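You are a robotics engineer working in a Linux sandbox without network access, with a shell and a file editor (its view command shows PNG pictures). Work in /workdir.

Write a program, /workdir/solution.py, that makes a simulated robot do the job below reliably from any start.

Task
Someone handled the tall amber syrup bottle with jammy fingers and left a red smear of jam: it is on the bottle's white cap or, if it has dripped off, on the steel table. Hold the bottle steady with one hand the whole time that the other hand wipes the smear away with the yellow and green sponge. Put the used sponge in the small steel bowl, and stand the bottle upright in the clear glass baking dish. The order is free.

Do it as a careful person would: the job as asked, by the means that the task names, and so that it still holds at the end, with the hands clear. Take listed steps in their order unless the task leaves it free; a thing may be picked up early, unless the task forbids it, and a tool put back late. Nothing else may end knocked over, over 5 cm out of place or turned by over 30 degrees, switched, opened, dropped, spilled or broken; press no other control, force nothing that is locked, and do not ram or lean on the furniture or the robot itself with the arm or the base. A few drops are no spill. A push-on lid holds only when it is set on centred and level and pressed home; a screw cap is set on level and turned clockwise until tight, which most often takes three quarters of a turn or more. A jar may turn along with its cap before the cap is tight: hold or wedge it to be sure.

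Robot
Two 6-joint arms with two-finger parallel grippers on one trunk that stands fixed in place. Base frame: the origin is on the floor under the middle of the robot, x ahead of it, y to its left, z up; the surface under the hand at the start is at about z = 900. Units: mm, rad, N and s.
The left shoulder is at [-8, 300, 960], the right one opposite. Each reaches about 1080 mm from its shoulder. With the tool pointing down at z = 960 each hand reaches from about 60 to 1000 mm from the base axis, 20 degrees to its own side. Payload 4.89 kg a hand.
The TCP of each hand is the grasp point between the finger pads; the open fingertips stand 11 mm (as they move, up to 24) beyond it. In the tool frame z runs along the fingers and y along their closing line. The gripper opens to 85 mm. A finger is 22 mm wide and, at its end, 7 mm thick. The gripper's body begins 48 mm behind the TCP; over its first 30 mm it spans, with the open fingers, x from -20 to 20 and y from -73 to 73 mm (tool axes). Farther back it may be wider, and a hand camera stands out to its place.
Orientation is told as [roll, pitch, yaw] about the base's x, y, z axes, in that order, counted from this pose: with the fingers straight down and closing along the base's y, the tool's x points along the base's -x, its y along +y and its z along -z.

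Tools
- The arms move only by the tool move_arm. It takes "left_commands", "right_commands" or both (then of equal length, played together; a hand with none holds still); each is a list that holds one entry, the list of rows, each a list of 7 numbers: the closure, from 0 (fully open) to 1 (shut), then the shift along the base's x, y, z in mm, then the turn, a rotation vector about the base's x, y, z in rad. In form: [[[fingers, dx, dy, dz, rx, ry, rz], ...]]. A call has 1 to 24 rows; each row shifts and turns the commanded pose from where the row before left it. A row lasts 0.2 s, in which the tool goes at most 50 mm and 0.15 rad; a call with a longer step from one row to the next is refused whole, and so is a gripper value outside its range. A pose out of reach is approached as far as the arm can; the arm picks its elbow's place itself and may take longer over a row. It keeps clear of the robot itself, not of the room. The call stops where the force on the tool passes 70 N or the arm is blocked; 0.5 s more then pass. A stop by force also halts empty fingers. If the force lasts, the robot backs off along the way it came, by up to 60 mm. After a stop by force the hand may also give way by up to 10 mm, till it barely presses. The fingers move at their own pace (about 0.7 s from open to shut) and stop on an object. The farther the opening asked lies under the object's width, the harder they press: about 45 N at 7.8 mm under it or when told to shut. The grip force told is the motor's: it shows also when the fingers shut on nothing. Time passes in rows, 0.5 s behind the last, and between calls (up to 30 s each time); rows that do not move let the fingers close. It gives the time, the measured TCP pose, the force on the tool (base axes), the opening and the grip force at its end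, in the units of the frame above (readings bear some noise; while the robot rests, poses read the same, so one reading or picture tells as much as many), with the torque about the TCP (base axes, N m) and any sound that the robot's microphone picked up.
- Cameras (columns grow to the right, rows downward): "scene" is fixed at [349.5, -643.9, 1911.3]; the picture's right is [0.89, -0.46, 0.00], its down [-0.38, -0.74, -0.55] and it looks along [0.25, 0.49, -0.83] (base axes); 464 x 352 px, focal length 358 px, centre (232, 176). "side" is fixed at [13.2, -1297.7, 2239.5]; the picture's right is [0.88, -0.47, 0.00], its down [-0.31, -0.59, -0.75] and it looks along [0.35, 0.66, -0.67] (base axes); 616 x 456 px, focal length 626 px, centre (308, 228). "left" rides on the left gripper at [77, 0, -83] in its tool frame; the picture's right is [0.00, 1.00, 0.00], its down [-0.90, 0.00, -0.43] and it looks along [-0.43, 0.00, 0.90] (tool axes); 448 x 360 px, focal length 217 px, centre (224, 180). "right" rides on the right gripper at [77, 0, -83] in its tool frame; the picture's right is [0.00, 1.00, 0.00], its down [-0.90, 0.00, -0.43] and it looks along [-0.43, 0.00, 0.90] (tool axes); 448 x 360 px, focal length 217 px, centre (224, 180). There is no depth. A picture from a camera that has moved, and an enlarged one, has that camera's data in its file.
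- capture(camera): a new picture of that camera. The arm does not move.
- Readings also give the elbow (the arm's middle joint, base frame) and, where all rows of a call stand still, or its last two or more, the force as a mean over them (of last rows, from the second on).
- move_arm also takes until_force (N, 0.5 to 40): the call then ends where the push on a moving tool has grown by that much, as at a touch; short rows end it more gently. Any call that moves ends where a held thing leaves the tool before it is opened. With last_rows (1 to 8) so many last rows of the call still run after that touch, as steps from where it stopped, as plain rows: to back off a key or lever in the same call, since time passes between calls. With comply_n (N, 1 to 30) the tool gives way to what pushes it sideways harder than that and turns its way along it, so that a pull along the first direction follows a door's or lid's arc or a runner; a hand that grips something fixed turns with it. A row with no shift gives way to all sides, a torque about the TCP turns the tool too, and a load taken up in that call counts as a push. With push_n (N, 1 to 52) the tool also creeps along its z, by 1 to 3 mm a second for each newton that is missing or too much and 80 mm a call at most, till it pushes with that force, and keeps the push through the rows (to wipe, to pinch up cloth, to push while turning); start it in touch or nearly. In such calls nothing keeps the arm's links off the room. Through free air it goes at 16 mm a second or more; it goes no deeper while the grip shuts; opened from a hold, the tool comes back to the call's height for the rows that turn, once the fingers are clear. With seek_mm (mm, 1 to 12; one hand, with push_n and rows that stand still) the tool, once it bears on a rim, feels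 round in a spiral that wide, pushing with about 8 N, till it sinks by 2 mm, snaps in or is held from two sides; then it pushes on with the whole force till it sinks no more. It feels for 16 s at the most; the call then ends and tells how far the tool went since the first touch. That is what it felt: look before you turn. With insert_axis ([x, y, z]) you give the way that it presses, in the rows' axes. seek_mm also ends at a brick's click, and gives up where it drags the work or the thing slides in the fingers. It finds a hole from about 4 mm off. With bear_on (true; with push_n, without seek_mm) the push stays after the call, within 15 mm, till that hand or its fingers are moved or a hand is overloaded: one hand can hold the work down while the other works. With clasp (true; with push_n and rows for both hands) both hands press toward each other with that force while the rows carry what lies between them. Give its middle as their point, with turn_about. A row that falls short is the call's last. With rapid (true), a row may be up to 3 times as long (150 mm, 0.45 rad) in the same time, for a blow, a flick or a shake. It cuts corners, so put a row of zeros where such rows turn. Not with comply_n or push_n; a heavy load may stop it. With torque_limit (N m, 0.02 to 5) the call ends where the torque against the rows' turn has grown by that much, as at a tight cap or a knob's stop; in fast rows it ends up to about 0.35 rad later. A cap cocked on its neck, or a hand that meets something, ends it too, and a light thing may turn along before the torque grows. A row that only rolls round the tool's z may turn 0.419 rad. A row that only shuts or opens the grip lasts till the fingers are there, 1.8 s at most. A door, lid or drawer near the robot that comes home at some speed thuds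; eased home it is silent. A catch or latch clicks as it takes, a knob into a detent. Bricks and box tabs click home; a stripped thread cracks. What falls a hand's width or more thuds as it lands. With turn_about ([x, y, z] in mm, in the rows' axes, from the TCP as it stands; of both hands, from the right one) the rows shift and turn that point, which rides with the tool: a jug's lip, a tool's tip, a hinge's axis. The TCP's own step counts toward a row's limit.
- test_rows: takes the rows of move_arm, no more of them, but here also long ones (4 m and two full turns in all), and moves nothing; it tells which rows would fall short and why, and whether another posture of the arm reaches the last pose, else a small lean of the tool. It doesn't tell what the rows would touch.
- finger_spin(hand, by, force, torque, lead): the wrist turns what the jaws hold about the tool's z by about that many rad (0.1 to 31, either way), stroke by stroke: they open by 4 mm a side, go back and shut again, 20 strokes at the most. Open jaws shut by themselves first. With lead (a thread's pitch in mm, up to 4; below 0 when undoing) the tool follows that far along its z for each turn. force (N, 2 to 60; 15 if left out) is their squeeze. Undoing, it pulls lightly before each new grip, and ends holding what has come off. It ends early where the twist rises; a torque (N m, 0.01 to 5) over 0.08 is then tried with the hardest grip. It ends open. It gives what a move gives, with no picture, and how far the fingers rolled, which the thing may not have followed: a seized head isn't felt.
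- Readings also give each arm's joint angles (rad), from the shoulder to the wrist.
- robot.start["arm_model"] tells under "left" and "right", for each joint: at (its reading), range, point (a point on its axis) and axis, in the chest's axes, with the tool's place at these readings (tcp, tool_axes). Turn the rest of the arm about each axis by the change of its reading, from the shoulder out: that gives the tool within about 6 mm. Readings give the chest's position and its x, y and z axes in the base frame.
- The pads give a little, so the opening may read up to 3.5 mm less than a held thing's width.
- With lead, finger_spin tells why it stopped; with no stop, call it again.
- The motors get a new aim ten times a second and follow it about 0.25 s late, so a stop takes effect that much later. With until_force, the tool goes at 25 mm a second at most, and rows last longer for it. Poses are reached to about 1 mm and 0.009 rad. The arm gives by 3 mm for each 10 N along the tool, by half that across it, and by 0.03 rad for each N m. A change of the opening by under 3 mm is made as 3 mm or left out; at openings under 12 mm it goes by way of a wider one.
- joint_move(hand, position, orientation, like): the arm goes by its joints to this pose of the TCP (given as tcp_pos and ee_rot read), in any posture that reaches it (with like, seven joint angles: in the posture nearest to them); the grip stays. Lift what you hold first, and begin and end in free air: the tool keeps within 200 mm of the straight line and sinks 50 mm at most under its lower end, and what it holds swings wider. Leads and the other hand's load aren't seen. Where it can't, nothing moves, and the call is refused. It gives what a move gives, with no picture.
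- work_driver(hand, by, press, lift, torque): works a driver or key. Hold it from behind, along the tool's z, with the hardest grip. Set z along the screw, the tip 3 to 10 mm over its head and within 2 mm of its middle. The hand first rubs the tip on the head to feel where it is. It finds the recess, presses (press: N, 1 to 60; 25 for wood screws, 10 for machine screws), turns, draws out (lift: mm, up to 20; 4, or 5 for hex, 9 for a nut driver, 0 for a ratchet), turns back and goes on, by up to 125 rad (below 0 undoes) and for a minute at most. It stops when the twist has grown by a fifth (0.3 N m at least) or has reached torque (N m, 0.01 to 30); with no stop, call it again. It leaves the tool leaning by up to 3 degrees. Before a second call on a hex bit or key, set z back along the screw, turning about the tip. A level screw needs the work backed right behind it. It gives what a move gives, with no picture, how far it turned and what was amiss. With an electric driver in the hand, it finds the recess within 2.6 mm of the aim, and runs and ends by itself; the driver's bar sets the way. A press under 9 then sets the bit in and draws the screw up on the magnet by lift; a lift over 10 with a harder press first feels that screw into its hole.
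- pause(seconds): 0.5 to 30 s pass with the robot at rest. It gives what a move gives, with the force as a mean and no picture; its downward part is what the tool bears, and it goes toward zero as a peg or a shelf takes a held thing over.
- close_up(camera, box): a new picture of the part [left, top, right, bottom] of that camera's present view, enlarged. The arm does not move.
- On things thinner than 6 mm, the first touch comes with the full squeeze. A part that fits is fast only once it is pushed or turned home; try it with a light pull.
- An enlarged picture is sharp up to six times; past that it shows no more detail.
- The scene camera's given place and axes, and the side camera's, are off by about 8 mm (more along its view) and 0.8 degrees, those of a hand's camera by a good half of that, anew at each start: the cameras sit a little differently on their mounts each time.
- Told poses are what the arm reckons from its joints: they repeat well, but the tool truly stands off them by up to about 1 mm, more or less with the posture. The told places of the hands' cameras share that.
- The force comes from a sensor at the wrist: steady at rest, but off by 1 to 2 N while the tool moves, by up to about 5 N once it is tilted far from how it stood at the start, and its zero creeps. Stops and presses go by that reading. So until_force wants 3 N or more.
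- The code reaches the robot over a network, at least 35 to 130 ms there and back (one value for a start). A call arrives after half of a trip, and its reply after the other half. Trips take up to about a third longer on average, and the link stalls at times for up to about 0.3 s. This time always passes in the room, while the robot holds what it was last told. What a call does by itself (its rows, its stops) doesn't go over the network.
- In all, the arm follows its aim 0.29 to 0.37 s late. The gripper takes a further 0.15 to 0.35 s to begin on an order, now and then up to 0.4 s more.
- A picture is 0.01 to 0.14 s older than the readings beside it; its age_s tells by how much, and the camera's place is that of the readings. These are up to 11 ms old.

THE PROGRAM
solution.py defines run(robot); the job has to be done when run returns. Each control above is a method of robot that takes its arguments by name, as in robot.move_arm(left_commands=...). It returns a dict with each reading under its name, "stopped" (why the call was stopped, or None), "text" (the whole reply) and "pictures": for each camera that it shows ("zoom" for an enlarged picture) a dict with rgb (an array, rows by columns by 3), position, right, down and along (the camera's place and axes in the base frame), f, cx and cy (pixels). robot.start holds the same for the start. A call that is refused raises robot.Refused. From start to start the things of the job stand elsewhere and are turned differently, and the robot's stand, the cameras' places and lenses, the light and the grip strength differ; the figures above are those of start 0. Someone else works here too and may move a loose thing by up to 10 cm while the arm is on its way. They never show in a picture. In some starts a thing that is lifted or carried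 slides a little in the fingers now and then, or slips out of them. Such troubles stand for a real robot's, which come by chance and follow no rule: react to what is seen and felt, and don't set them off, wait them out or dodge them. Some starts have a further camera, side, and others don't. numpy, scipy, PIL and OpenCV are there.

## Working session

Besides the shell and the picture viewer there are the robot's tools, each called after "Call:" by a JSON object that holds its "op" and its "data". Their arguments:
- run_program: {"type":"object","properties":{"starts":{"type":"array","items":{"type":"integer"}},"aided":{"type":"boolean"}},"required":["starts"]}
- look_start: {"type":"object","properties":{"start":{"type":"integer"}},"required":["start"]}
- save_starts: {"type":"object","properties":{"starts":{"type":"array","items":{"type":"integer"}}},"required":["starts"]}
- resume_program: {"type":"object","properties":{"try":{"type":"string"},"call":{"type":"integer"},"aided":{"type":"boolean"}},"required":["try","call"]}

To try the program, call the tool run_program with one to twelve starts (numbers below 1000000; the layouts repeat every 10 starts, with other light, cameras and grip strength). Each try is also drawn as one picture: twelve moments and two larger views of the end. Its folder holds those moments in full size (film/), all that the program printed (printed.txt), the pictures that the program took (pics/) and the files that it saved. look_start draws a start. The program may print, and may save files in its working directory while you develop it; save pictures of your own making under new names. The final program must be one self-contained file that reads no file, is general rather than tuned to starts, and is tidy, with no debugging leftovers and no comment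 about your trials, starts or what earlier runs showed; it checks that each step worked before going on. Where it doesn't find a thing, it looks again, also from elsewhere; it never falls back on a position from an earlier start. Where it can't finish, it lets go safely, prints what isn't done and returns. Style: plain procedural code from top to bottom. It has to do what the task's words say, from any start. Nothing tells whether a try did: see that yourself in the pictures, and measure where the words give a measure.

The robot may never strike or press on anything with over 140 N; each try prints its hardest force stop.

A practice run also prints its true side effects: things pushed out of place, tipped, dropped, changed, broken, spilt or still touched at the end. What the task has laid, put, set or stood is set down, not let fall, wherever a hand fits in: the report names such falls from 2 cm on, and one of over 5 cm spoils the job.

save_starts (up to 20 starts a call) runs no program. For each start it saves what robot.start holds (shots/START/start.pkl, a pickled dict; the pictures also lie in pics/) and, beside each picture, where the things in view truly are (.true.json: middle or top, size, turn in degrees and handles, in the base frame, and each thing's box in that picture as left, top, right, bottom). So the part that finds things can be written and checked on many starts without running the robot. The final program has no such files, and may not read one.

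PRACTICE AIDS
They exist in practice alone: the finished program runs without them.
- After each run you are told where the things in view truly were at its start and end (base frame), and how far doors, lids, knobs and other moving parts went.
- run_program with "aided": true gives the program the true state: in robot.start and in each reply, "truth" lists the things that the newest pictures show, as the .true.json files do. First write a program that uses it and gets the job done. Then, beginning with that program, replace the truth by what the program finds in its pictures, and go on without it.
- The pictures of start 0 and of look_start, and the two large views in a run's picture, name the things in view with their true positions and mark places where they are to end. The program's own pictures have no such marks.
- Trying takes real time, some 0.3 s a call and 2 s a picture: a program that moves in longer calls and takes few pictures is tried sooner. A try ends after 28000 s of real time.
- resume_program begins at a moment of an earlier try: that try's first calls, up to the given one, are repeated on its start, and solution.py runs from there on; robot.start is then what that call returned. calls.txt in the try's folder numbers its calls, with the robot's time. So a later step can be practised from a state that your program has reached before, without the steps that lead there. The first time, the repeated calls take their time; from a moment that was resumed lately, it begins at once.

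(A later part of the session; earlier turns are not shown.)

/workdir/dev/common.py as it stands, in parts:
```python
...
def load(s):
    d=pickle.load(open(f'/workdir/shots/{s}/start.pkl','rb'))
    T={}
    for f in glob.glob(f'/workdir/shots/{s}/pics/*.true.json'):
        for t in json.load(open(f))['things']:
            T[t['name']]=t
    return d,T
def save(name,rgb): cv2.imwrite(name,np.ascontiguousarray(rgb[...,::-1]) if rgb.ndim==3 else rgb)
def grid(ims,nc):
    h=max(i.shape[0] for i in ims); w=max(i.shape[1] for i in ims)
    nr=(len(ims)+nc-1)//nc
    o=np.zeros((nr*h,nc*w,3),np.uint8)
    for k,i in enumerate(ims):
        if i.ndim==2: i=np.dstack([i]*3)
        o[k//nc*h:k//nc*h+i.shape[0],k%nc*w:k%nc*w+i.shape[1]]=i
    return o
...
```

Call:
{"op": "run_program", "data": {"starts": [0], "aided": true}}

```text
start 0: the program ran to its end; ended at 6 s after 7 calls; force stops 0; side effects: none; picture: runs/003_start0/film.png
truly, at the start (base frame, mm): corn syrup bottle middle [540.0, 0.0, 1037.0], turned -90.0 degrees; bench sponge middle [745.0, -285.0, 916.0]; prep bowl middle [528.0, -461.0, 930.0], turned 49.0 degrees; glass baking dish middle [789.0, 68.0, 928.0], turned 93.0 degrees
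truly, at the end (base frame, mm): corn syrup bottle middle [540.0, 0.0, 1037.0], turned -90.0 degrees; bench sponge middle [745.0, -285.0, 916.0]; prep bowl middle [528.0, -461.0, 930.0], turned 49.0 degrees; glass baking dish middle [789.0, 68.0, 928.0], turned 93.0 degrees
0, -327.0, 917.0]], 'top_z': 932.0}, {'name': 'prep bowl', 'centre': [528.0, -461.0, 930.0], 'size': [142.0, 142.0, 59.0], 'yaw': 49.0, 'tilt': 0, 'foot_top_z': [900.0, 959.0]}, {'name': 'glass baking dish', 'centre': [789.0, 68.0, 928.0], 'size': [325.0, 225.0, 56.0], 'yaw': 93.0, 'tilt': 0, 'foot_top_z': [900.0, 956.0]}]
['Refused', 'start']
2.1 left None [419.3, 329.7, 1300.3] [-0.003, 0.0, -0.002] [-0.9, -0.8, 0.4] [0.11, -0.12, 0.0] 85.1 0.0 [-0.127, -0.255, 0.0, 1.375, 1.119, 1.567, -0.129] []
time_s: 2.1
left_tcp_pos: [419.3, 329.7, 1300.3]
left_ee_rot: [-0.003, 0.0, -0.002]
left_contact_force: [-0.9, -0.8, 0.4]
left_torque: [0.11, -0.12, 0.0]
left_opening: 85.1
left_grasp_force: 0.0
left_joint angles: [-0.127, -0.255, 0.0, 1.375, 1.119, 1.567, -0.129]
left_elbow: [-45.9, 399.0, 1371.0]
right_tcp_pos: [325.9, -210.6, 1314.6]
right_ee_rot: [0.0, 0.0, 0.0]
right_contact_force: [0.5, 0.6, 0.2]
right_torque: [-0.08, 0.07, 0.01]
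right_opening: 85.1
right_grasp_force: 0.1
right_joint angles: [0.26, -0.312, 0.0, 1.37, 1.058, 1.571, 0.26]
right_elbow: [-68.0, -447.0, 1363.9]
left joints allow a turn about the tool's z of: [2.793, -3.142]
chest position: [-0.0, -0.2, 960.1]
chest axes: [[1.0, 0.0, 0.0001], [0.0, 1.0, 0.0001], [-0.0001, -0.0001, 1.0]]
every row is in reach
5.8 left None [413.5, 113.7, 1200.2] [-0.028, 1.471, 2.379] [4.7, 0.6, -2.2] [-0.2, -0.18, -0.51] 85.1 0.0 [0.059, -0.48, 0.0, 2.086, -0.091, -0.901, -0.082] []
time_s: 5.8
left_tcp_pos: [413.5, 113.7, 1200.2]
left_ee_rot: [-0.028, 1.471, 2.379]
left_contact_force: [4.7, 0.6, -2.2]
left_torque: [-0.2, -0.18, -0.51]
left_opening: 85.1
left_grasp_force: 0.0
left_joint angles: [0.059, -0.48, 0.0, 2.086, -0.091, -0.901, -0.082]
left_elbow: [-135.9, 425.1, 1336.9]
right_tcp_pos: [326.0, -210.4, 1314.6]
right_ee_rot: [0.0, 0.0, 0.0]
right_contact_force: [0.1, -0.1, -0.4]
right_torque: [0.01, 0.03, 0.01]
right_opening: 85.1
right_grasp_force: 0.1
right_joint angles: [0.26, -0.312, 0.0, 1.37, 1.058, 1.571, 0.26]
right_elbow: [-68.0, -447.0, 1363.9]
chest position: [-0.0, -0.1, 960.1]
chest axes: [[1.0, 0.0, 0.0], [0.0, 1.0, 0.0], [0.0, 0.0, 1.0]]
taken ['stopped', 'text', 'taken', 'truth', 'pictures']
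2.00 times; it has an f, cx and cy of its own {'position': array([ 358.6,  164.4, 1285.2]), 'right': array([-0.6698, -0.7425, -0.0028]), 'down': array([-0.383 ,  0.3488, -0.8553]), 'along': array([ 0.6362, -0.5719, -0.518 ]), 'f': 434.4, 'cx': 224.0, 'cy': 180.0, 'age_s': 0.048, 'rgb': (360, 448, 3)}
```

```bash
cd /workdir; ls runs/003_start0 runs/003_start0/pics; cat runs/003_start0/calls.txt; cd dev; cat > sheet.py <<'E'
import sys
from common import *
nc=int(sys.argv[1]); sc=float(sys.argv[2]); fs=sys.argv[3:]
ims=[]
for f in fs:
    i=cv2.imread(f)[...,::-1]; k=sc*360/i.shape[0]; i=cv2.resize(i,None,fx=k,fy=k,interpolation=cv2.INTER_AREA if k<1 else cv2.INTER_CUBIC)
    t=f.split('/'); cv2.putText(i,(t[-3].split('start')[-1]+' ' if len(t)>2 else '')+t[-1][:-4],(2,12),0,0.4,(255,255,0),1); ims.append(i)
save('/workdir/dev/o.png',grid(ims,nc))
E
python3 sheet.py 2 1.1 $(ls ../runs/003_start0/pics/*.png | tail -4)
```

```text
runs/003_start0:
calls.txt
film
film.png
pics
printed.txt
solution.py

runs/003_start0/pics:
000_left.json
000_left.png
000_right.json
000_right.png
000_scene.json
000_scene.png
000_side.json
000_side.png
005_scene.json
005_scene.png
006_side.json
006_side.png
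007_left.json
007_left.png
008_zoom.json
008_zoom.png
1 2.1 s move_arm
2 2.2 s test_rows
3 5.8 s joint_move
4 5.9 s capture
5 6.0 s capture
6 6.1 s capture
7 6.2 s close_up
```

View /workdir/dev/o.png

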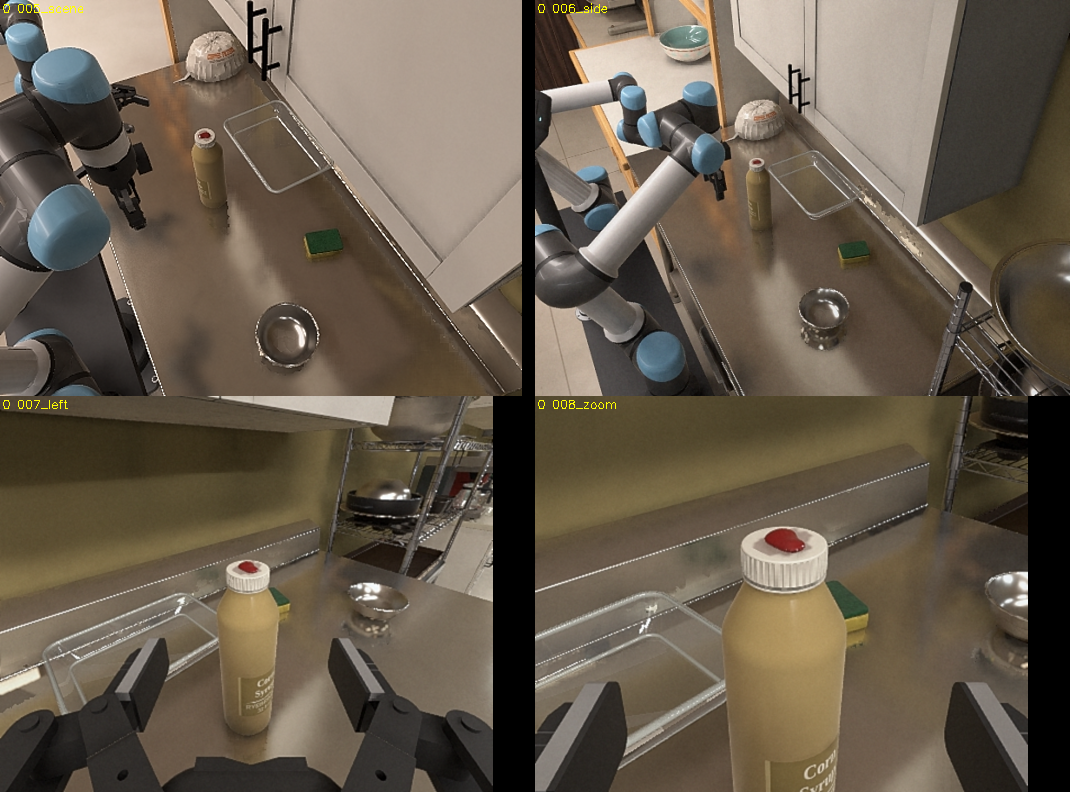

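```bash
cd /workdir; cat > solution.py <<'E'
import numpy as np, pickle
from scipy.spatial.transform import Rotation as Rot
R0=np.diag([-1.,1,-1])
def rot(st,h): return Rot.from_euler('xyz',st[h+'_ee_rot']).as_matrix()@R0
def eul(R): return Rot.from_matrix(R@R0.T).as_euler('xyz').tolist()
def level(head,dip=0.1):
    z=np.array([np.cos(head)*np.cos(dip),np.sin(head)*np.cos(dip),-np.sin(dip)])
    y=np.array([np.sin(head),-np.cos(head),0]); return np.column_stack([np.cross(y,z),y,z])
def down(yaw,tilt=0): return Rot.from_euler('yz',[-tilt,yaw]).as_matrix()@R0
S={'T':{},'log':[],'grip':{'left':0,'right':0}}
def go(robot,h,p,R=None,step=40,**k):
    st=S['st']; d=np.array(p,float)-st[h+'_tcp_pos']
    r=np.zeros(3) if R is None else Rot.from_matrix(R@rot(st,h).T).as_rotvec()
    n=int(max(1,np.ceil(np.linalg.norm(d)/step),np.ceil(np.linalg.norm(r)/0.14)))
    rows=[[S['grip'][h],*(d/n),*(r/n)]]*n
    for i in range(0,n,24):
        S['st']=st=robot.move_arm(**{h+'_commands':[rows[i:i+24]]},**k)
        if st['stopped']: break
    show(h); return st
def grip(robot,h,c):
    S['grip'][h]=c
    S['st']=robot.move_arm(**{h+'_commands':[[[c,0,0,0,0,0,0]]*3]});show(h)
def show(h):
    st=S['st'];print(st['time_s'],h[0],st['stopped'],*[st[h+k] for k in['_tcp_pos','_contact_force','_torque','_opening','_grasp_force']],[ (k,st[k]) for k in st if k not in S['k'] and 'allow' not in k])
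def look(robot,tag,*cams):
    for c in cams:
        r=robot.capture(camera=c)
        for t in r['truth']: S['T'][t['name'].split()[-1]]=t
        S['log'].append((tag,c,r['pictures'][c],dict(S['T']),{k:v for k,v in S['st'].items() if k!='pictures'}))
    pickle.dump(S['log'],open('log.pkl','wb'))
def C(n): return np.array(S['T'][n]['centre'])
def run(robot):
    S['st']=robot.start;S['k']=set(robot.start)
    for t in robot.start['truth']: S['T'][t['name'].split()[-1]]=t
    go(robot,'left',[400,250,1340],down(0,0.33))
    go(robot,'right',[400,-280,1340],down(0,0.33))
    look(robot,'survey','left','right','scene','side')
    b=C('bottle')
    head=np.radians(-42); R=level(head); a=np.array([np.cos(head),np.sin(head),0])
    p=b-a*170;p[2]=1220
    S['st']=robot.joint_move(hand='left',position=p.tolist(),orientation=eul(R),like=[0.1,-0.3,0,2.0,0,-0.9,0]);show('left')
    look(robot,'bottle_hi','left');b=C('bottle')
    p=b-a*90;p[2]=1070
    go(robot,'left',p,R)
    look(robot,'bottle_lo','left','right');b=C('bottle')
    p=b-a*90;p[2]=1070
    go(robot,'left',p,R)
    p=b.copy();p[2]=1070
    go(robot,'left',p,R,step=15)
    look(robot,'bottle_in','left')
    grip(robot,'left',1)
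    look(robot,'bottle_held','left','right')
    for k in range(2):
        s=C('sponge');c=np.array(S['T']['sponge']['corners'])[:,:2];e=max([c[1]-c[0],c[2]-c[1]],key=np.linalg.norm)
        yaw=(np.arctan2(e[1],e[0])+np.pi/3)%np.pi-np.pi/3
        if k==0:
            go(robot,'right',[min(s[0],480),min(s[1],-220),1040],down(yaw))
        go(robot,'right',[s[0],s[1],1020],down(yaw))
        if k==0: look(robot,'sponge','right')
    go(robot,'right',[s[0],s[1],930],down(yaw),step=25)
    grip(robot,'right',0.45)
    look(robot,'sponge_gripped','right')
    go(robot,'right',[s[0],s[1],1020])
    look(robot,'sponge_held','right');print(S['T']['sponge'])
    go(robot,'right',[min(s[0],480),min(s[1],-220),1030])
    go(robot,'right',[480,-220,1250],down(-np.pi/2))
    b=C('bottle')
    go(robot,'right',[b[0],b[1]-70,1250],down(-np.pi/2))
    look(robot,'cap','right')
    for k in range(4):
        go(robot,'right',[b[0],b[1],1220],down(-np.pi/2))
        go(robot,'right',[b[0],b[1],1190],step=3,until_force=4)
        g=S['grip']['right']
        rows=[[g,0,dy,0,0,0,0] for dy in [9,9,-9,-9,-9,-9,9,9]]
        S['st']=robot.move_arm(right_commands=[rows],push_n=6);show('right');show('left')
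        look(robot,'wipe','left','right');print(S['T']['sponge'],S['T']['bottle'])
        go(robot,'right',[b[0],b[1],1230])
        go(robot,'right',[b[0],b[1]-70,1250])
        look(robot,'cap','right')
    go(robot,'right',[480,-260,1250],down(0))
    go(robot,'right',[480,-280,1035],down(0))
    look(robot,'bowl_far','right','scene');w=C('bowl')
    go(robot,'right',[w[0],w[1],1025],down(0))
    look(robot,'bowl','right');w=C('bowl')
    go(robot,'right',[w[0],w[1],975],down(0))
    go(robot,'right',[w[0],w[1],935],step=4,until_force=3)
    grip(robot,'right',0.15)
    go(robot,'right',[w[0],w[1],1025],down(0))
    look(robot,'in_bowl','right');print(S['T']['sponge'])
    go(robot,'right',[480,-280,1035],down(0))
    go(robot,'right',[400,-200,1340],down(0.5,0.4))
    look(robot,'dish','right','scene');d=C('dish')
    p=np.array(S['st']['left_tcp_pos'])
    go(robot,'left',p+[0,0,75],step=15)
    S['st']=robot.pause(seconds=0.5);show('left')
    look(robot,'lifted','left','right');print(S['T']['bottle'])
    go(robot,'left',[d[0],d[1],p[2]+75],level(-0.4),step=25)
    look(robot,'over_dish','left','right','scene');print(S['T']['bottle'])
    go(robot,'left',[d[0],d[1],p[2]+25],level(-0.4),step=25)
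    go(robot,'left',[d[0],d[1],p[2]-5],step=3,until_force=8)
    grip(robot,'left',0)
    p=np.array(S['st']['left_tcp_pos'])
    go(robot,'left',p-110*np.array([np.cos(.4),-np.sin(.4),0]),step=20)
    look(robot,'end','left','right','scene')
E
```

```text
(no output)
```

Call:
{"op": "run_program", "data": {"starts": [0], "aided": true}}

```text
start 0: the program ran to its end; ended at 94 s after 92 calls; force stops 0; side effects: none; picture: runs/004_start0/film.png
truly, at the start (base frame, mm): corn syrup bottle middle [540.0, 0.0, 1037.0], turned -90.0 degrees; bench sponge middle [745.0, -285.0, 916.0]; prep bowl middle [528.0, -461.0, 930.0], turned 49.0 degrees; glass baking dish middle [789.0, 68.0, 928.0], turned 93.0 degrees
truly, at the end (base frame, mm): corn syrup bottle middle [789.0, 67.0, 1040.0], turned -71.0 degrees; bench sponge middle [528.0, -461.0, 937.0]; prep bowl middle [528.0, -461.0, 930.0], turned 49.0 degrees; glass baking dish middle [789.0, 68.0, 928.0], turned 93.0 degrees
truly, parts that move: steel table top drawer slides from 0 (shut) to 420 (open) mm: 0 at the start, 0 to 0 on the way, 0 at the end; steel table second drawer slides from 0 (shut) to 420 (open) mm: 0 at the start, 0 to 0 on the way, 0 at the end
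.4 4.9 []
69.8 r None [527.6, -460.6, 974.9] [0.0, 0.2, -0.8] [-0.02, -0.01, 0.01] 48.4 4.7 []
72.2 r stopped in row 9 (right hand): the force on the tool changed by as much as was asked; the commanded pose now lies on the row's line, as far along as the tool got [527.9, -460.7, 948.6] [-0.3, -0.4, 1.3] [0.07, -0.02, 0.01] 48.4 5.8 [('stopped in row 9 (right hand)', "the force on the tool changed by as much as was asked; the commanded pose now lies on the row's line, as far along as the tool got")]
74.1 r None [528.2, -460.6, 947.7] [0.1, 0.2, -1.1] [-0.01, 0.02, 0.01] 72.4 0.0 [('left_mean force', [4.14, 0.59, -2.43]), ('right_mean force', [-0.07, -0.08, -0.4])]
75.2 r None [527.9, -460.7, 1025.3] [1.0, -0.3, -0.8] [0.04, 0.15, -0.01] 72.4 0.1 []
{'name': 'bench sponge', 'centre': [528.0, -461.0, 937.0], 'corners': [[572.0, -491.0, 939.0], [573.0, -431.0, 939.0], [483.0, -431.0, 949.0], [483.0, -491.0, 949.0]], 'top_z': 954.0}
77.0 r None [479.5, -280.3, 1035.0] [0.5, 0.0, -0.9] [0.0, 0.07, 0.0] 72.4 0.0 []
79.5 r None [400.5, -200.5, 1339.8] [-2.0, -1.2, -0.8] [0.19, -0.3, 0.03] 72.4 0.0 []
81.4 l None [540.0, 0.3, 1143.9] [4.8, 0.2, -15.2] [-0.27, -0.25, -0.46] 78.8 44.2 []
82.5 l None [539.9, 0.3, 1143.8] [4.5, 0.3, -15.2] [-0.26, -0.26, -0.46] 78.8 43.9 [('left_mean force', [4.51, 0.2, -15.28]), ('right_mean force', [-1.33, -1.42, -0.97])]
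{'name': 'corn syrup bottle', 'centre': [541.0, 0.0, 1112.0], 'size': [80.0, 80.0, 275.0], 'yaw': -90.0, 'tilt': 0, 'foot_top_z': [974.0, 1249.0]}
85.6 l None [787.9, 68.2, 1145.3] [3.2, 0.1, -13.5] [-0.09, -0.11, -0.2] 78.8 44.1 []
{'name': 'corn syrup bottle', 'centre': [789.0, 68.0, 1113.0], 'size': [80.0, 80.0, 275.0], 'yaw': -71.0, 'tilt': 0, 'foot_top_z': [975.0, 1251.0]}
87.2 l None [789.3, 68.2, 1095.1] [3.8, 0.8, -13.4] [-0.07, -0.09, -0.3] 78.8 43.9 []
90.0 l stopped in row 11 (left hand): the force on the tool changed by as much as was asked; the commanded pose now lies on the row's line, as far along as the tool got [789.4, 68.4, 1072.8] [2.5, -0.1, -8.5] [-0.06, -0.07, -0.19] 78.8 43.7 [('stopped in row 11 (left hand)', "the force on the tool changed by as much as was asked; the commanded pose now lies on the row's line, as far along as the tool got")]
91.7 l None [789.4, 68.4, 1072.8] [3.5, 0.7, -1.7] [-0.12, -0.15, -0.27] 85.1 0.1 [('left_mean force', [3.16, 0.41, -3.26]), ('right_mean force', [-0.92, -0.77, -1.9])]
93.8 l None [687.9, 110.9, 1072.5] [3.8, 0.4, -1.2] [-0.06, -0.09, -0.23] 85.1 0.0 []
```

```bash
cd /workdir; sed -n 2,30p runs/004_start0/printed.txt | sed 's/the force on the tool changed[^[]*//; s/\[(.*//' | cut -c1-200; cd dev; cat > logsheet.py <<'E'
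import sys
from common import *
nc=int(sys.argv[1]); sc=float(sys.argv[2]); tags=sys.argv[3].split(',')
ims=[]
for r in sys.argv[4:]:
  for e in pickle.load(open(r+'/log.pkl','rb')):
    if e[0]+':'+e[1] in tags or e[0] in tags:
        i=e[2]['rgb'].copy();k=sc*360/i.shape[0]; i=cv2.resize(i,None,fx=k,fy=k,interpolation=cv2.INTER_AREA if k<1 else cv2.INTER_CUBIC)
        cv2.putText(i,r.split('start')[-1]+' '+e[0]+':'+e[1],(2,12),0,0.4,(255,255,0),1); ims.append(i)
save('/workdir/dev/o.png',grid(ims,nc))
E
python3 logsheet.py 4 0.85 survey:left,survey:right,bottle_lo:left,bottle_held:left,sponge,sponge_held,cap,bowl,in_bowl,dish:right,over_dish:left,over_dish:right ../runs/004_start0
```

```text
3.0 r None [400.1, -280.2, 1340.4] [0.1, -0.5, -2.2] [0.08, -0.08, 0.03] 85.1 0.0 []
7.0 l None [413.5, 114.1, 1220.2] [4.4, 0.5, -2.0] [-0.18, -0.13, -0.47] 85.1 0.1 []
8.8 l None [472.6, 60.0, 1070.3] [4.2, 0.1, -2.0] [-0.19, -0.13, -0.42] 85.1 0.1 []
9.8 l None [473.9, 59.8, 1070.3] [4.5, 0.3, -2.1] [-0.22, -0.14, -0.47] 85.1 0.1 []
11.7 l None [539.6, -0.0, 1069.6] [4.8, 0.8, -2.5] [-0.23, -0.16, -0.54] 85.1 0.0 []
13.6 l None [539.3, 0.1, 1069.7] [4.6, 0.7, -2.6] [-0.25, -0.18, -0.45] 78.8 44.5 
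16.1 r None [479.4, -284.9, 1039.5] [-0.5, 0.1, -0.4] [-0.01, -0.06, 0.01] 85.1 0.1 []
18.2 r None [745.2, -284.9, 1020.0] [0.3, 0.5, -0.7] [-0.07, 0.04, 0.02] 85.1 0.0 []
19.2 r None [745.3, -285.1, 1020.4] [-0.1, -0.2, -0.7] [0.03, -0.01, 0.01] 85.1 0.0 []
20.6 r None [744.7, -285.2, 930.5] [1.5, -0.1, -1.1] [0.03, 0.22, -0.01] 85.1 0.1 []
22.5 r None [745.0, -285.4, 932.3] [-0.1, -0.4, 3.1] [0.08, 0.0, 0.0] 48.8 6.6 
23.9 r None [743.8, -284.6, 1017.8] [0.9, -0.4, -1.4] [0.06, 0.14, 0.02] 48.4 5.3 []
{'name': 'bench sponge', 'centre': [744.0, -285.0, 998.0], 'corners': [[795.0, -268.0, 985.0], [711.0, -242.0, 985.0], [693.0, -302.0, 985.0], [777.0, -328.0, 985.0]], 'top_z': 1016.0}
26.1 r None [480.8, -285.5, 1029.7] [0.3, 0.4, 0.0] [-0.06, 0.06, -0.01] 48.4 5.6 []
28.8 r None [479.2, -220.5, 1249.9] [-0.2, -0.2, -0.7] [0.02, -0.02, 0.0] 48.4 4.8 []
30.4 r None [541.0, -70.0, 1249.6] [0.1, -0.1, -0.5] [0.03, 0.0, 0.0] 48.4 4.8 []
31.6 r None [539.6, -0.0, 1220.0] [-0.4, -0.4, -0.6] [0.06, -0.04, -0.01] 48.4 5.5 []
33.6 r stopped in row 7 (right hand): [539.5, -0.0, 1208.9] [-0.4, 0.2, 1.7] [-0.03, -0.06, 0.01] 48.4 5.6 
36.1 r None [539.6, -1.0, 1204.8] [-0.2, -3.2, 4.5] [0.03, -0.01, 0.0] 48.8 6.6 []
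36.1 l None [539.3, 0.3, 1069.7] [4.8, 1.7, -2.6] [-0.34, -0.2, -0.49] 78.8 43.7 []
{'name': 'bench sponge', 'centre': [540.0, -3.0, 1190.0], 'corners': [[569.0, -48.0, 1179.0], [570.0, 42.0, 1202.0], [509.0, 42.0, 1202.0], [509.0, -47.0, 1179.0]], 'top_z': 1208.0} {'name': 'corn syr
37.2 r None [540.0, 1.3, 1228.1] [0.5, -0.7, -0.8] [0.09, 0.08, -0.03] 48.4 4.9 []
38.4 r None [539.5, -70.8, 1250.5] [-0.2, 0.4, -0.9] [-0.04, -0.02, 0.0] 48.4 5.1 []
39.9 r None [540.4, 1.0, 1219.6] [0.2, -0.2, -0.6] [0.05, 0.03, 0.02] 48.4 5.6 []
41.6 r stopped in row 6 (right hand): [540.5, 0.3, 1209.5] [-0.4, 0.2, 0.6] [0.03, -0.03, -0.02] 48.4 5.7 
43.9 r None [540.4, -0.6, 1205.0] [-1.1, -2.4, 4.2] [-0.05, -0.16, 0.01] 48.8 6.5 []
43.9 l None [539.3, 0.4, 1069.7] [4.6, 1.3, -2.7] [-0.36, -0.16, -0.44] 78.8 44.3 []
{'name': 'bench sponge', 'centre': [541.0, -2.0, 1190.0], 'corners': [[571.0, -47.0, 1179.0], [571.0, 42.0, 1202.0], [510.0, 42.0, 1202.0], [510.0, -47.0, 1179.0]], 'top_z': 1208.0} {'name': 'corn syr
45.0 r None [539.6, 1.3, 1227.8] [0.3, -0.7, -0.9] [0.09, 0.04, -0.01] 48.4 5.1 []
```

View /workdir/dev/o.png

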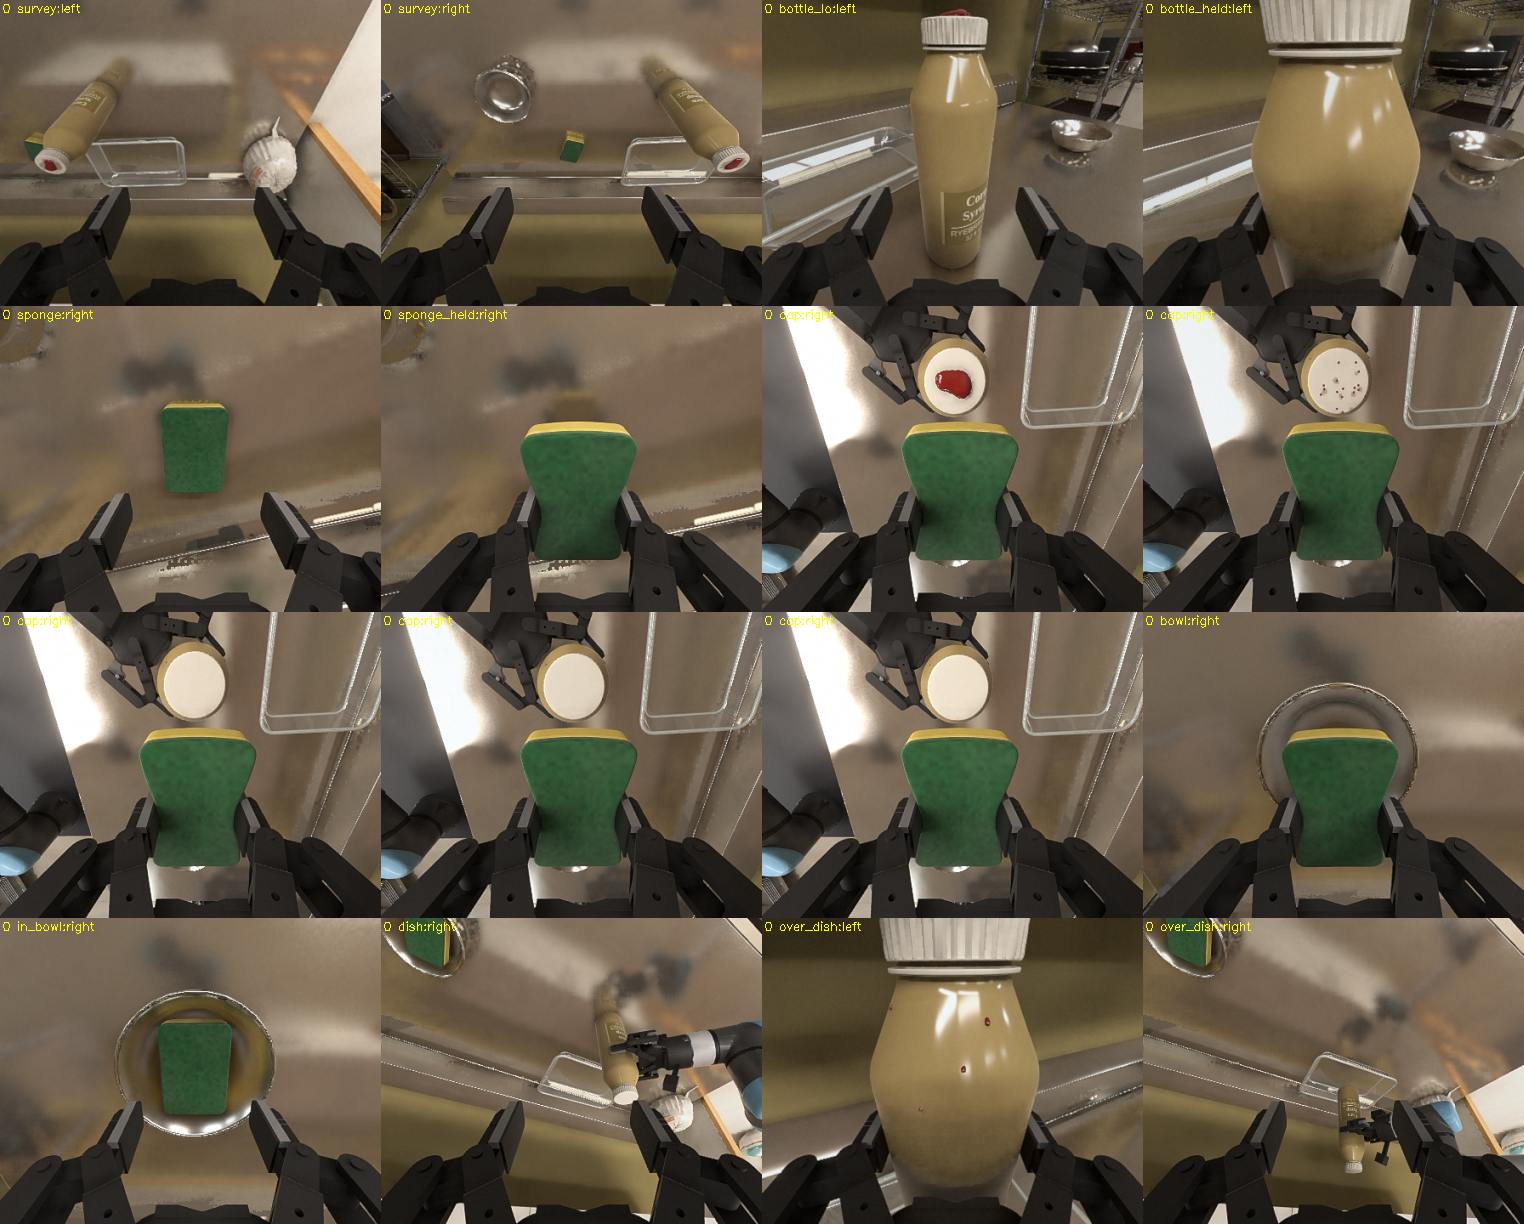

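```bash
cd /workdir; grep -n "30\.[0-9] s\|31\.[0-9] s" runs/004_start0/calls.txt; cp solution.py dev/aided1.py; python3 - <<'E'
s=open('dev/aided1.py').read()
s=s[:s.index("    go(robot,'left',[400,250,1340]")]+'''
    S['grip']={'left':1,'right':0.45}
    b=np.array([540,0,0.])
    for k,(r,turns) in enumerate([(4,2),(4,2),(4,2),(4,2),(8,2),(8,2)]):
        go(robot,'right',[b[0],b[1],1220],down(-np.pi/2))
        go(robot,'right',[b[0],b[1],1190],step=3,until_force=4)
        g=S['grip']['right']
        a=np.linspace(0,2*np.pi*turns,8*turns+1)
        P=np.vstack([[0,0],np.c_[r*np.cos(a),r*np.sin(a)],[0,0]])
        rows=[[g,*d,0,0,0,0] for d in np.diff(P,axis=0)]
        S['st']=robot.move_arm(right_commands=[rows],push_n=6);show('right')
        go(robot,'right',[b[0],b[1],1230])
        go(robot,'right',[b[0],b[1]-70,1250])
        look(robot,'cap','right','left')
'''
open('solution.py','w').write(s)
E
```

```text
29:29 30.4 s move_arm
30:30 30.5 s capture
31:31 31.6 s move_arm
```

Call:
{"op": "resume_program", "data": {"try": "004_start0", "call": 29, "aided": true}}

```text
start 0: the program ran to its end; ended at 88 s after 42 calls; force stops 0; side effects: syrup jug is still touched; bench sponge is still touched; picture: runs/005_start0/film.png
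truly, at the start (base frame, mm): corn syrup bottle middle [540.0, 0.0, 1037.0], turned -90.0 degrees; bench sponge middle [745.0, -285.0, 916.0]; prep bowl middle [528.0, -461.0, 930.0], turned 49.0 degrees; glass baking dish middle [789.0, 68.0, 928.0], turned 93.0 degrees
truly, at the end (base frame, mm): corn syrup bottle middle [540.0, 0.0, 1037.0], turned -90.0 degrees; bench sponge middle [540.0, -70.0, 1230.0]; prep bowl middle [528.0, -461.0, 930.0], turned 49.0 degrees; glass baking dish middle [789.0, 68.0, 928.0], turned 93.0 degrees
truly, parts that move: steel table top drawer slides from 0 (shut) to 420 (open) mm: 0 at the start, 0 to 0 on the way, 0 at the end
 the row's line, as far along as the tool got")]
57.0 r None [539.6, -0.5, 1204.3] [0.2, 0.2, 5.2] [0.0, 0.01, 0.0] 48.8 6.7 []
57.9 r None [540.0, 0.5, 1227.0] [-0.1, 0.3, -0.5] [-0.02, 0.0, 0.0] 48.4 4.6 []
58.9 r None [540.0, -70.1, 1250.0] [0.1, 0.4, -0.3] [-0.06, 0.03, 0.01] 48.4 5.3 []
60.2 r None [540.1, 0.5, 1220.2] [0.1, 0.2, -1.2] [-0.02, 0.01, 0.01] 48.4 5.5 []
62.2 r stopped in row 7 (right hand): the force on the tool changed by as much as was asked; the commanded pose now lies on the row's line, as far along as the tool got [540.3, 0.6, 1208.7] [-0.1, -0.1, 1.4] [0.02, -0.02, -0.02] 48.4 5.5 [('stopped in row 7 (right hand)', "the force on the tool changed by as much as was asked; the commanded pose now lies on the row's line, as far along as the tool got")]
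66.5 r None [540.1, -0.2, 1203.9] [0.4, 0.5, 5.0] [-0.03, 0.01, 0.01] 48.8 6.6 []
67.3 r None [540.2, -0.1, 1227.4] [-0.6, 0.3, 0.2] [-0.04, -0.07, 0.01] 48.4 4.9 []
68.4 r None [539.9, -69.9, 1250.0] [-0.2, 0.0, -1.0] [0.0, -0.01, -0.01] 48.4 4.7 []
69.9 r None [540.0, 0.5, 1220.1] [0.2, -0.1, -1.0] [0.01, 0.03, 0.02] 48.4 5.4 []
71.8 r stopped in row 7 (right hand): the force on the tool changed by as much as was asked; the commanded pose now lies on the row's line, as far along as the tool got [540.0, 0.5, 1209.7] [0.0, -0.5, 1.0] [0.07, 0.0, 0.01] 48.4 5.5 [('stopped in row 7 (right hand)', "the force on the tool changed by as much as was asked; the commanded pose now lies on the row's line, as far along as the tool got")]
76.1 r None [540.6, -0.5, 1203.2] [1.0, -2.0, 5.3] [-0.05, -0.08, -0.03] 48.8 6.7 []
77.0 r None [539.3, 0.9, 1226.4] [0.1, 0.5, -0.9] [-0.05, 0.01, 0.0] 48.4 5.3 []
78.1 r None [540.7, -69.8, 1250.6] [0.2, 0.4, -1.1] [-0.06, 0.02, 0.0] 48.4 5.1 []
79.3 r None [539.4, -0.1, 1219.7] [1.2, -0.1, -0.2] [0.01, 0.16, 0.0] 48.4 5.1 []
81.3 r stopped in row 7 (right hand): the force on the tool changed by as much as was asked; the commanded pose now lies on the row's line, as far along as the tool got [539.3, -0.6, 1208.7] [0.5, 0.3, 2.2] [-0.01, 0.07, 0.0] 48.4 6.0 [('stopped in row 7 (right hand)', "the force on the tool changed by as much as was asked; the commanded pose now lies on the row's line, as far along as the tool got")]
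85.7 r None [540.8, -1.1, 1203.0] [1.6, -1.9, 5.9] [0.0, -0.01, 0.0] 48.8 6.9 []
86.6 r None [539.1, 0.4, 1227.6] [0.0, -0.1, -1.9] [0.0, 0.01, 0.0] 48.4 5.3 []
87.7 r None [539.6, -69.8, 1249.8] [0.9, 0.5, -1.4] [-0.07, 0.13, 0.0] 48.4 5.0 []
```

```bash
cd /workdir/dev; cat > capsheet.py <<'E'
import sys
from common import *
ims=[]
for r in sys.argv[1:]:
    L=pickle.load(open(r+'/log.pkl','rb'))
    a=[cv2.resize(e[2]['rgb'][20:150,160:290],(220,220),interpolation=cv2.INTER_CUBIC) for e in L if e[0]=='cap' and e[1]=='right']
    b=[e[2]['rgb'][40:260,115:335] for e in L if e[0] in('cap','wipe') and e[1]=='left']
    pad=lambda a:(a+[np.zeros((220,220,3),np.uint8)]*6)[:6]
    ims+=pad(a)+pad(b)
save('o.png',grid(ims,6))
E
python3 capsheet.py ../runs/004_start0 ../runs/005*
```

```text
(no output)
```

View /workdir/dev/o.png

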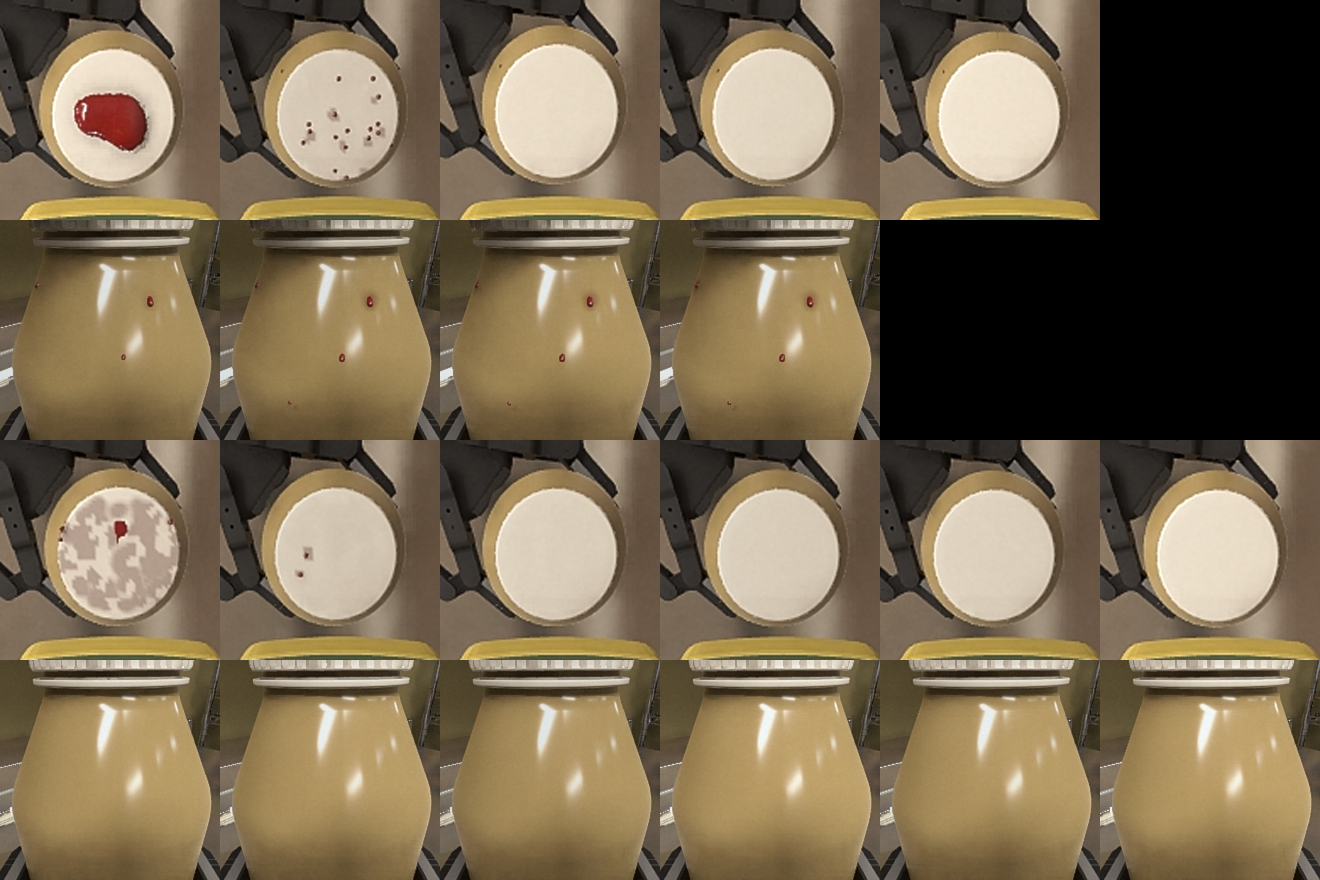

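```bash
cd /workdir; python3 - <<'E'
s=open('dev/aided1.py').read()
s=s[:s.index("def show")]+'''
def show(h):
    st=S['st'];S['txt'].append(' '.join(map(str,[st['time_s'],h[0],(st['stopped'] or '-')[:110],*[st[h+k] for k in['_tcp_pos','_contact_force','_opening','_grasp_force']],[ (k,st[k]) for k in st if k not in S['k'] and 'allow' not in k and 'mean' not in k and 'stopped' not in k]])))
def look(robot,tag,*cams):
    for c in cams:
        r=robot.capture(camera=c)
        for t in r['truth']:
            n=t['name'].split()[-1]
            if n in S['T'] and np.linalg.norm(C(n)-t['centre'])>1.5: S['txt'].append(f"   * {tag} {n} {S['T'][n]['centre']} -> {t['centre']} {t.get('tilt')}")
            S['T'][n]=t
        S['log'].append((tag,c,r['pictures'][c],dict(S['T']),{k:v for k,v in S['st'].items() if k!='pictures'}))
def C(n): return np.array(S['T'][n]['centre'])
def run(robot):
    S['txt']=[]
    try: job(robot)
    finally:
        pickle.dump(S['log'],open('log.pkl','wb')); open('log.txt','w').write('\\n'.join(S['txt'])+'\\n')
def job(robot):
    S['st']=robot.start;S['k']=set(robot.start)
    for t in robot.start['truth']: S['T'][t['name'].split()[-1]]=t
    for c,p in robot.start['pictures'].items(): S['log'].append(('start',c,p,dict(S['T']),{k:v for k,v in S['st'].items() if k!='pictures'}))
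    go(robot,'left',[380,210,1350],down(0,0.3))
    go(robot,'right',[380,-230,1350],down(0,0.3))
    look(robot,'survey',*robot.start['pictures'])
    b=C('bottle')
    head=np.radians(-42); R=level(head); a=np.array([np.cos(head),np.sin(head),0])
    p=b-a*170;p[2]=1220
    S['st']=robot.joint_move(hand='left',position=p.tolist(),orientation=eul(R),like=[0.1,-0.3,0,2.0,0,-0.9,0]);show('left')
    look(robot,'bottle_hi','left');b=C('bottle')
    p=b-a*150;p[2]=1060
    go(robot,'left',p,R)
    look(robot,'bottle_far','left','right');b=C('bottle')
    p=b-a*75;p[2]=1060
    go(robot,'left',p,R)
    look(robot,'bottle_lo','left');b=C('bottle')
    p=b-a*35;p[2]=1060
    go(robot,'left',p,R)
    look(robot,'bottle_near','left');b=C('bottle')
    p=b.copy();p[2]=1060
    go(robot,'left',p,R,step=15)
    grip(robot,'left',1)
    look(robot,'bottle_held','left','right')
    for k in range(2):
        s=C('sponge');c=np.array(S['T']['sponge']['corners'])[:,:2];e=max([c[1]-c[0],c[2]-c[1]],key=np.linalg.norm)
        yaw=(np.arctan2(e[1],e[0])+np.pi/3)%np.pi-np.pi/3
        if k==0:
            go(robot,'right',[min(s[0],470),min(s[1],-230),1015],down(yaw))
        go(robot,'right',[s[0],s[1],1015],down(yaw))
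        if k==0: look(robot,'sponge','right')
    go(robot,'right',[s[0],s[1],930],down(yaw),step=25)
    grip(robot,'right',0.55)
    go(robot,'right',[s[0],s[1],1015])
    look(robot,'sponge_held','right')
    go(robot,'right',[min(s[0],470),min(s[1],-230),1015])
    go(robot,'right',[470,-230,1245],down(-np.pi/2))
    b=C('bottle')
    go(robot,'right',[b[0],b[1]-75,1245],down(-np.pi/2))
    look(robot,'cap','right','scene')
    go(robot,'right',[b[0],b[1],1225],down(-np.pi/2))
    go(robot,'right',[b[0],b[1],1190],step=3,until_force=4)
    g=S['grip']['right']
    for r in [3,3,4,6,10]:
        a=np.linspace(0,6*np.pi,22)
        P=np.vstack([[0,0],np.c_[r*np.cos(a),r*np.sin(a)],[0,0]])
        S['st']=robot.move_arm(right_commands=[[[g,*d,0,0,0,0] for d in np.diff(P,axis=0)]],push_n=6);show('right')
    go(robot,'right',[b[0],b[1],1230])
    go(robot,'right',[b[0],b[1]-75,1245])
    look(robot,'cap','right','left')
    go(robot,'right',[470,-260,1245],down(0))
    look(robot,'bowl_hi','right','scene');w=C('bowl')
    go(robot,'right',[470,-280,1015],down(0))
    go(robot,'right',[w[0],w[1],1015],down(0))
    look(robot,'bowl','right');w=C('bowl')
    go(robot,'right',[w[0],w[1],1015],down(0))
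    go(robot,'right',[w[0],w[1],975],down(0))
    go(robot,'right',[w[0],w[1],935],step=4,until_force=3)
    grip(robot,'right',0.15)
    go(robot,'right',[w[0],w[1],1015],down(0))
    look(robot,'in_bowl','right')
    go(robot,'right',[470,-280,1015],down(0))
    go(robot,'right',[440,-130,1350],down(0.7,0.3))
    look(robot,'dish',*[c for c in robot.start['pictures'] if c!='left']);d=C('dish')
    p=np.array(S['st']['left_tcp_pos'])
    go(robot,'left',p+[0,0,85],step=20)
    look(robot,'lifted','left','right');d=C('dish')
    hd=np.arctan2(d[1]-420,d[0]-60)-0.1
    go(robot,'left',[d[0],d[1],p[2]+85],level(hd),step=25)
    look(robot,'over_dish',*robot.start['pictures']);d=C('dish')
    go(robot,'left',[d[0],d[1],p[2]+85],level(hd),step=25)
    go(robot,'left',[d[0],d[1],p[2]+30],level(hd),step=25)
    go(robot,'left',[d[0],d[1],p[2]-5],step=3,until_force=8)
    grip(robot,'left',0)
    p=np.array(S['st']['left_tcp_pos'])
    go(robot,'left',p-130*np.array([np.cos(hd),np.sin(hd),0]),step=20)
    look(robot,'end',*robot.start['pictures'])
'''
open('solution.py','w').write(s);open('dev/aided2.py','w').write(s)
E
```

```text
(no output)
```

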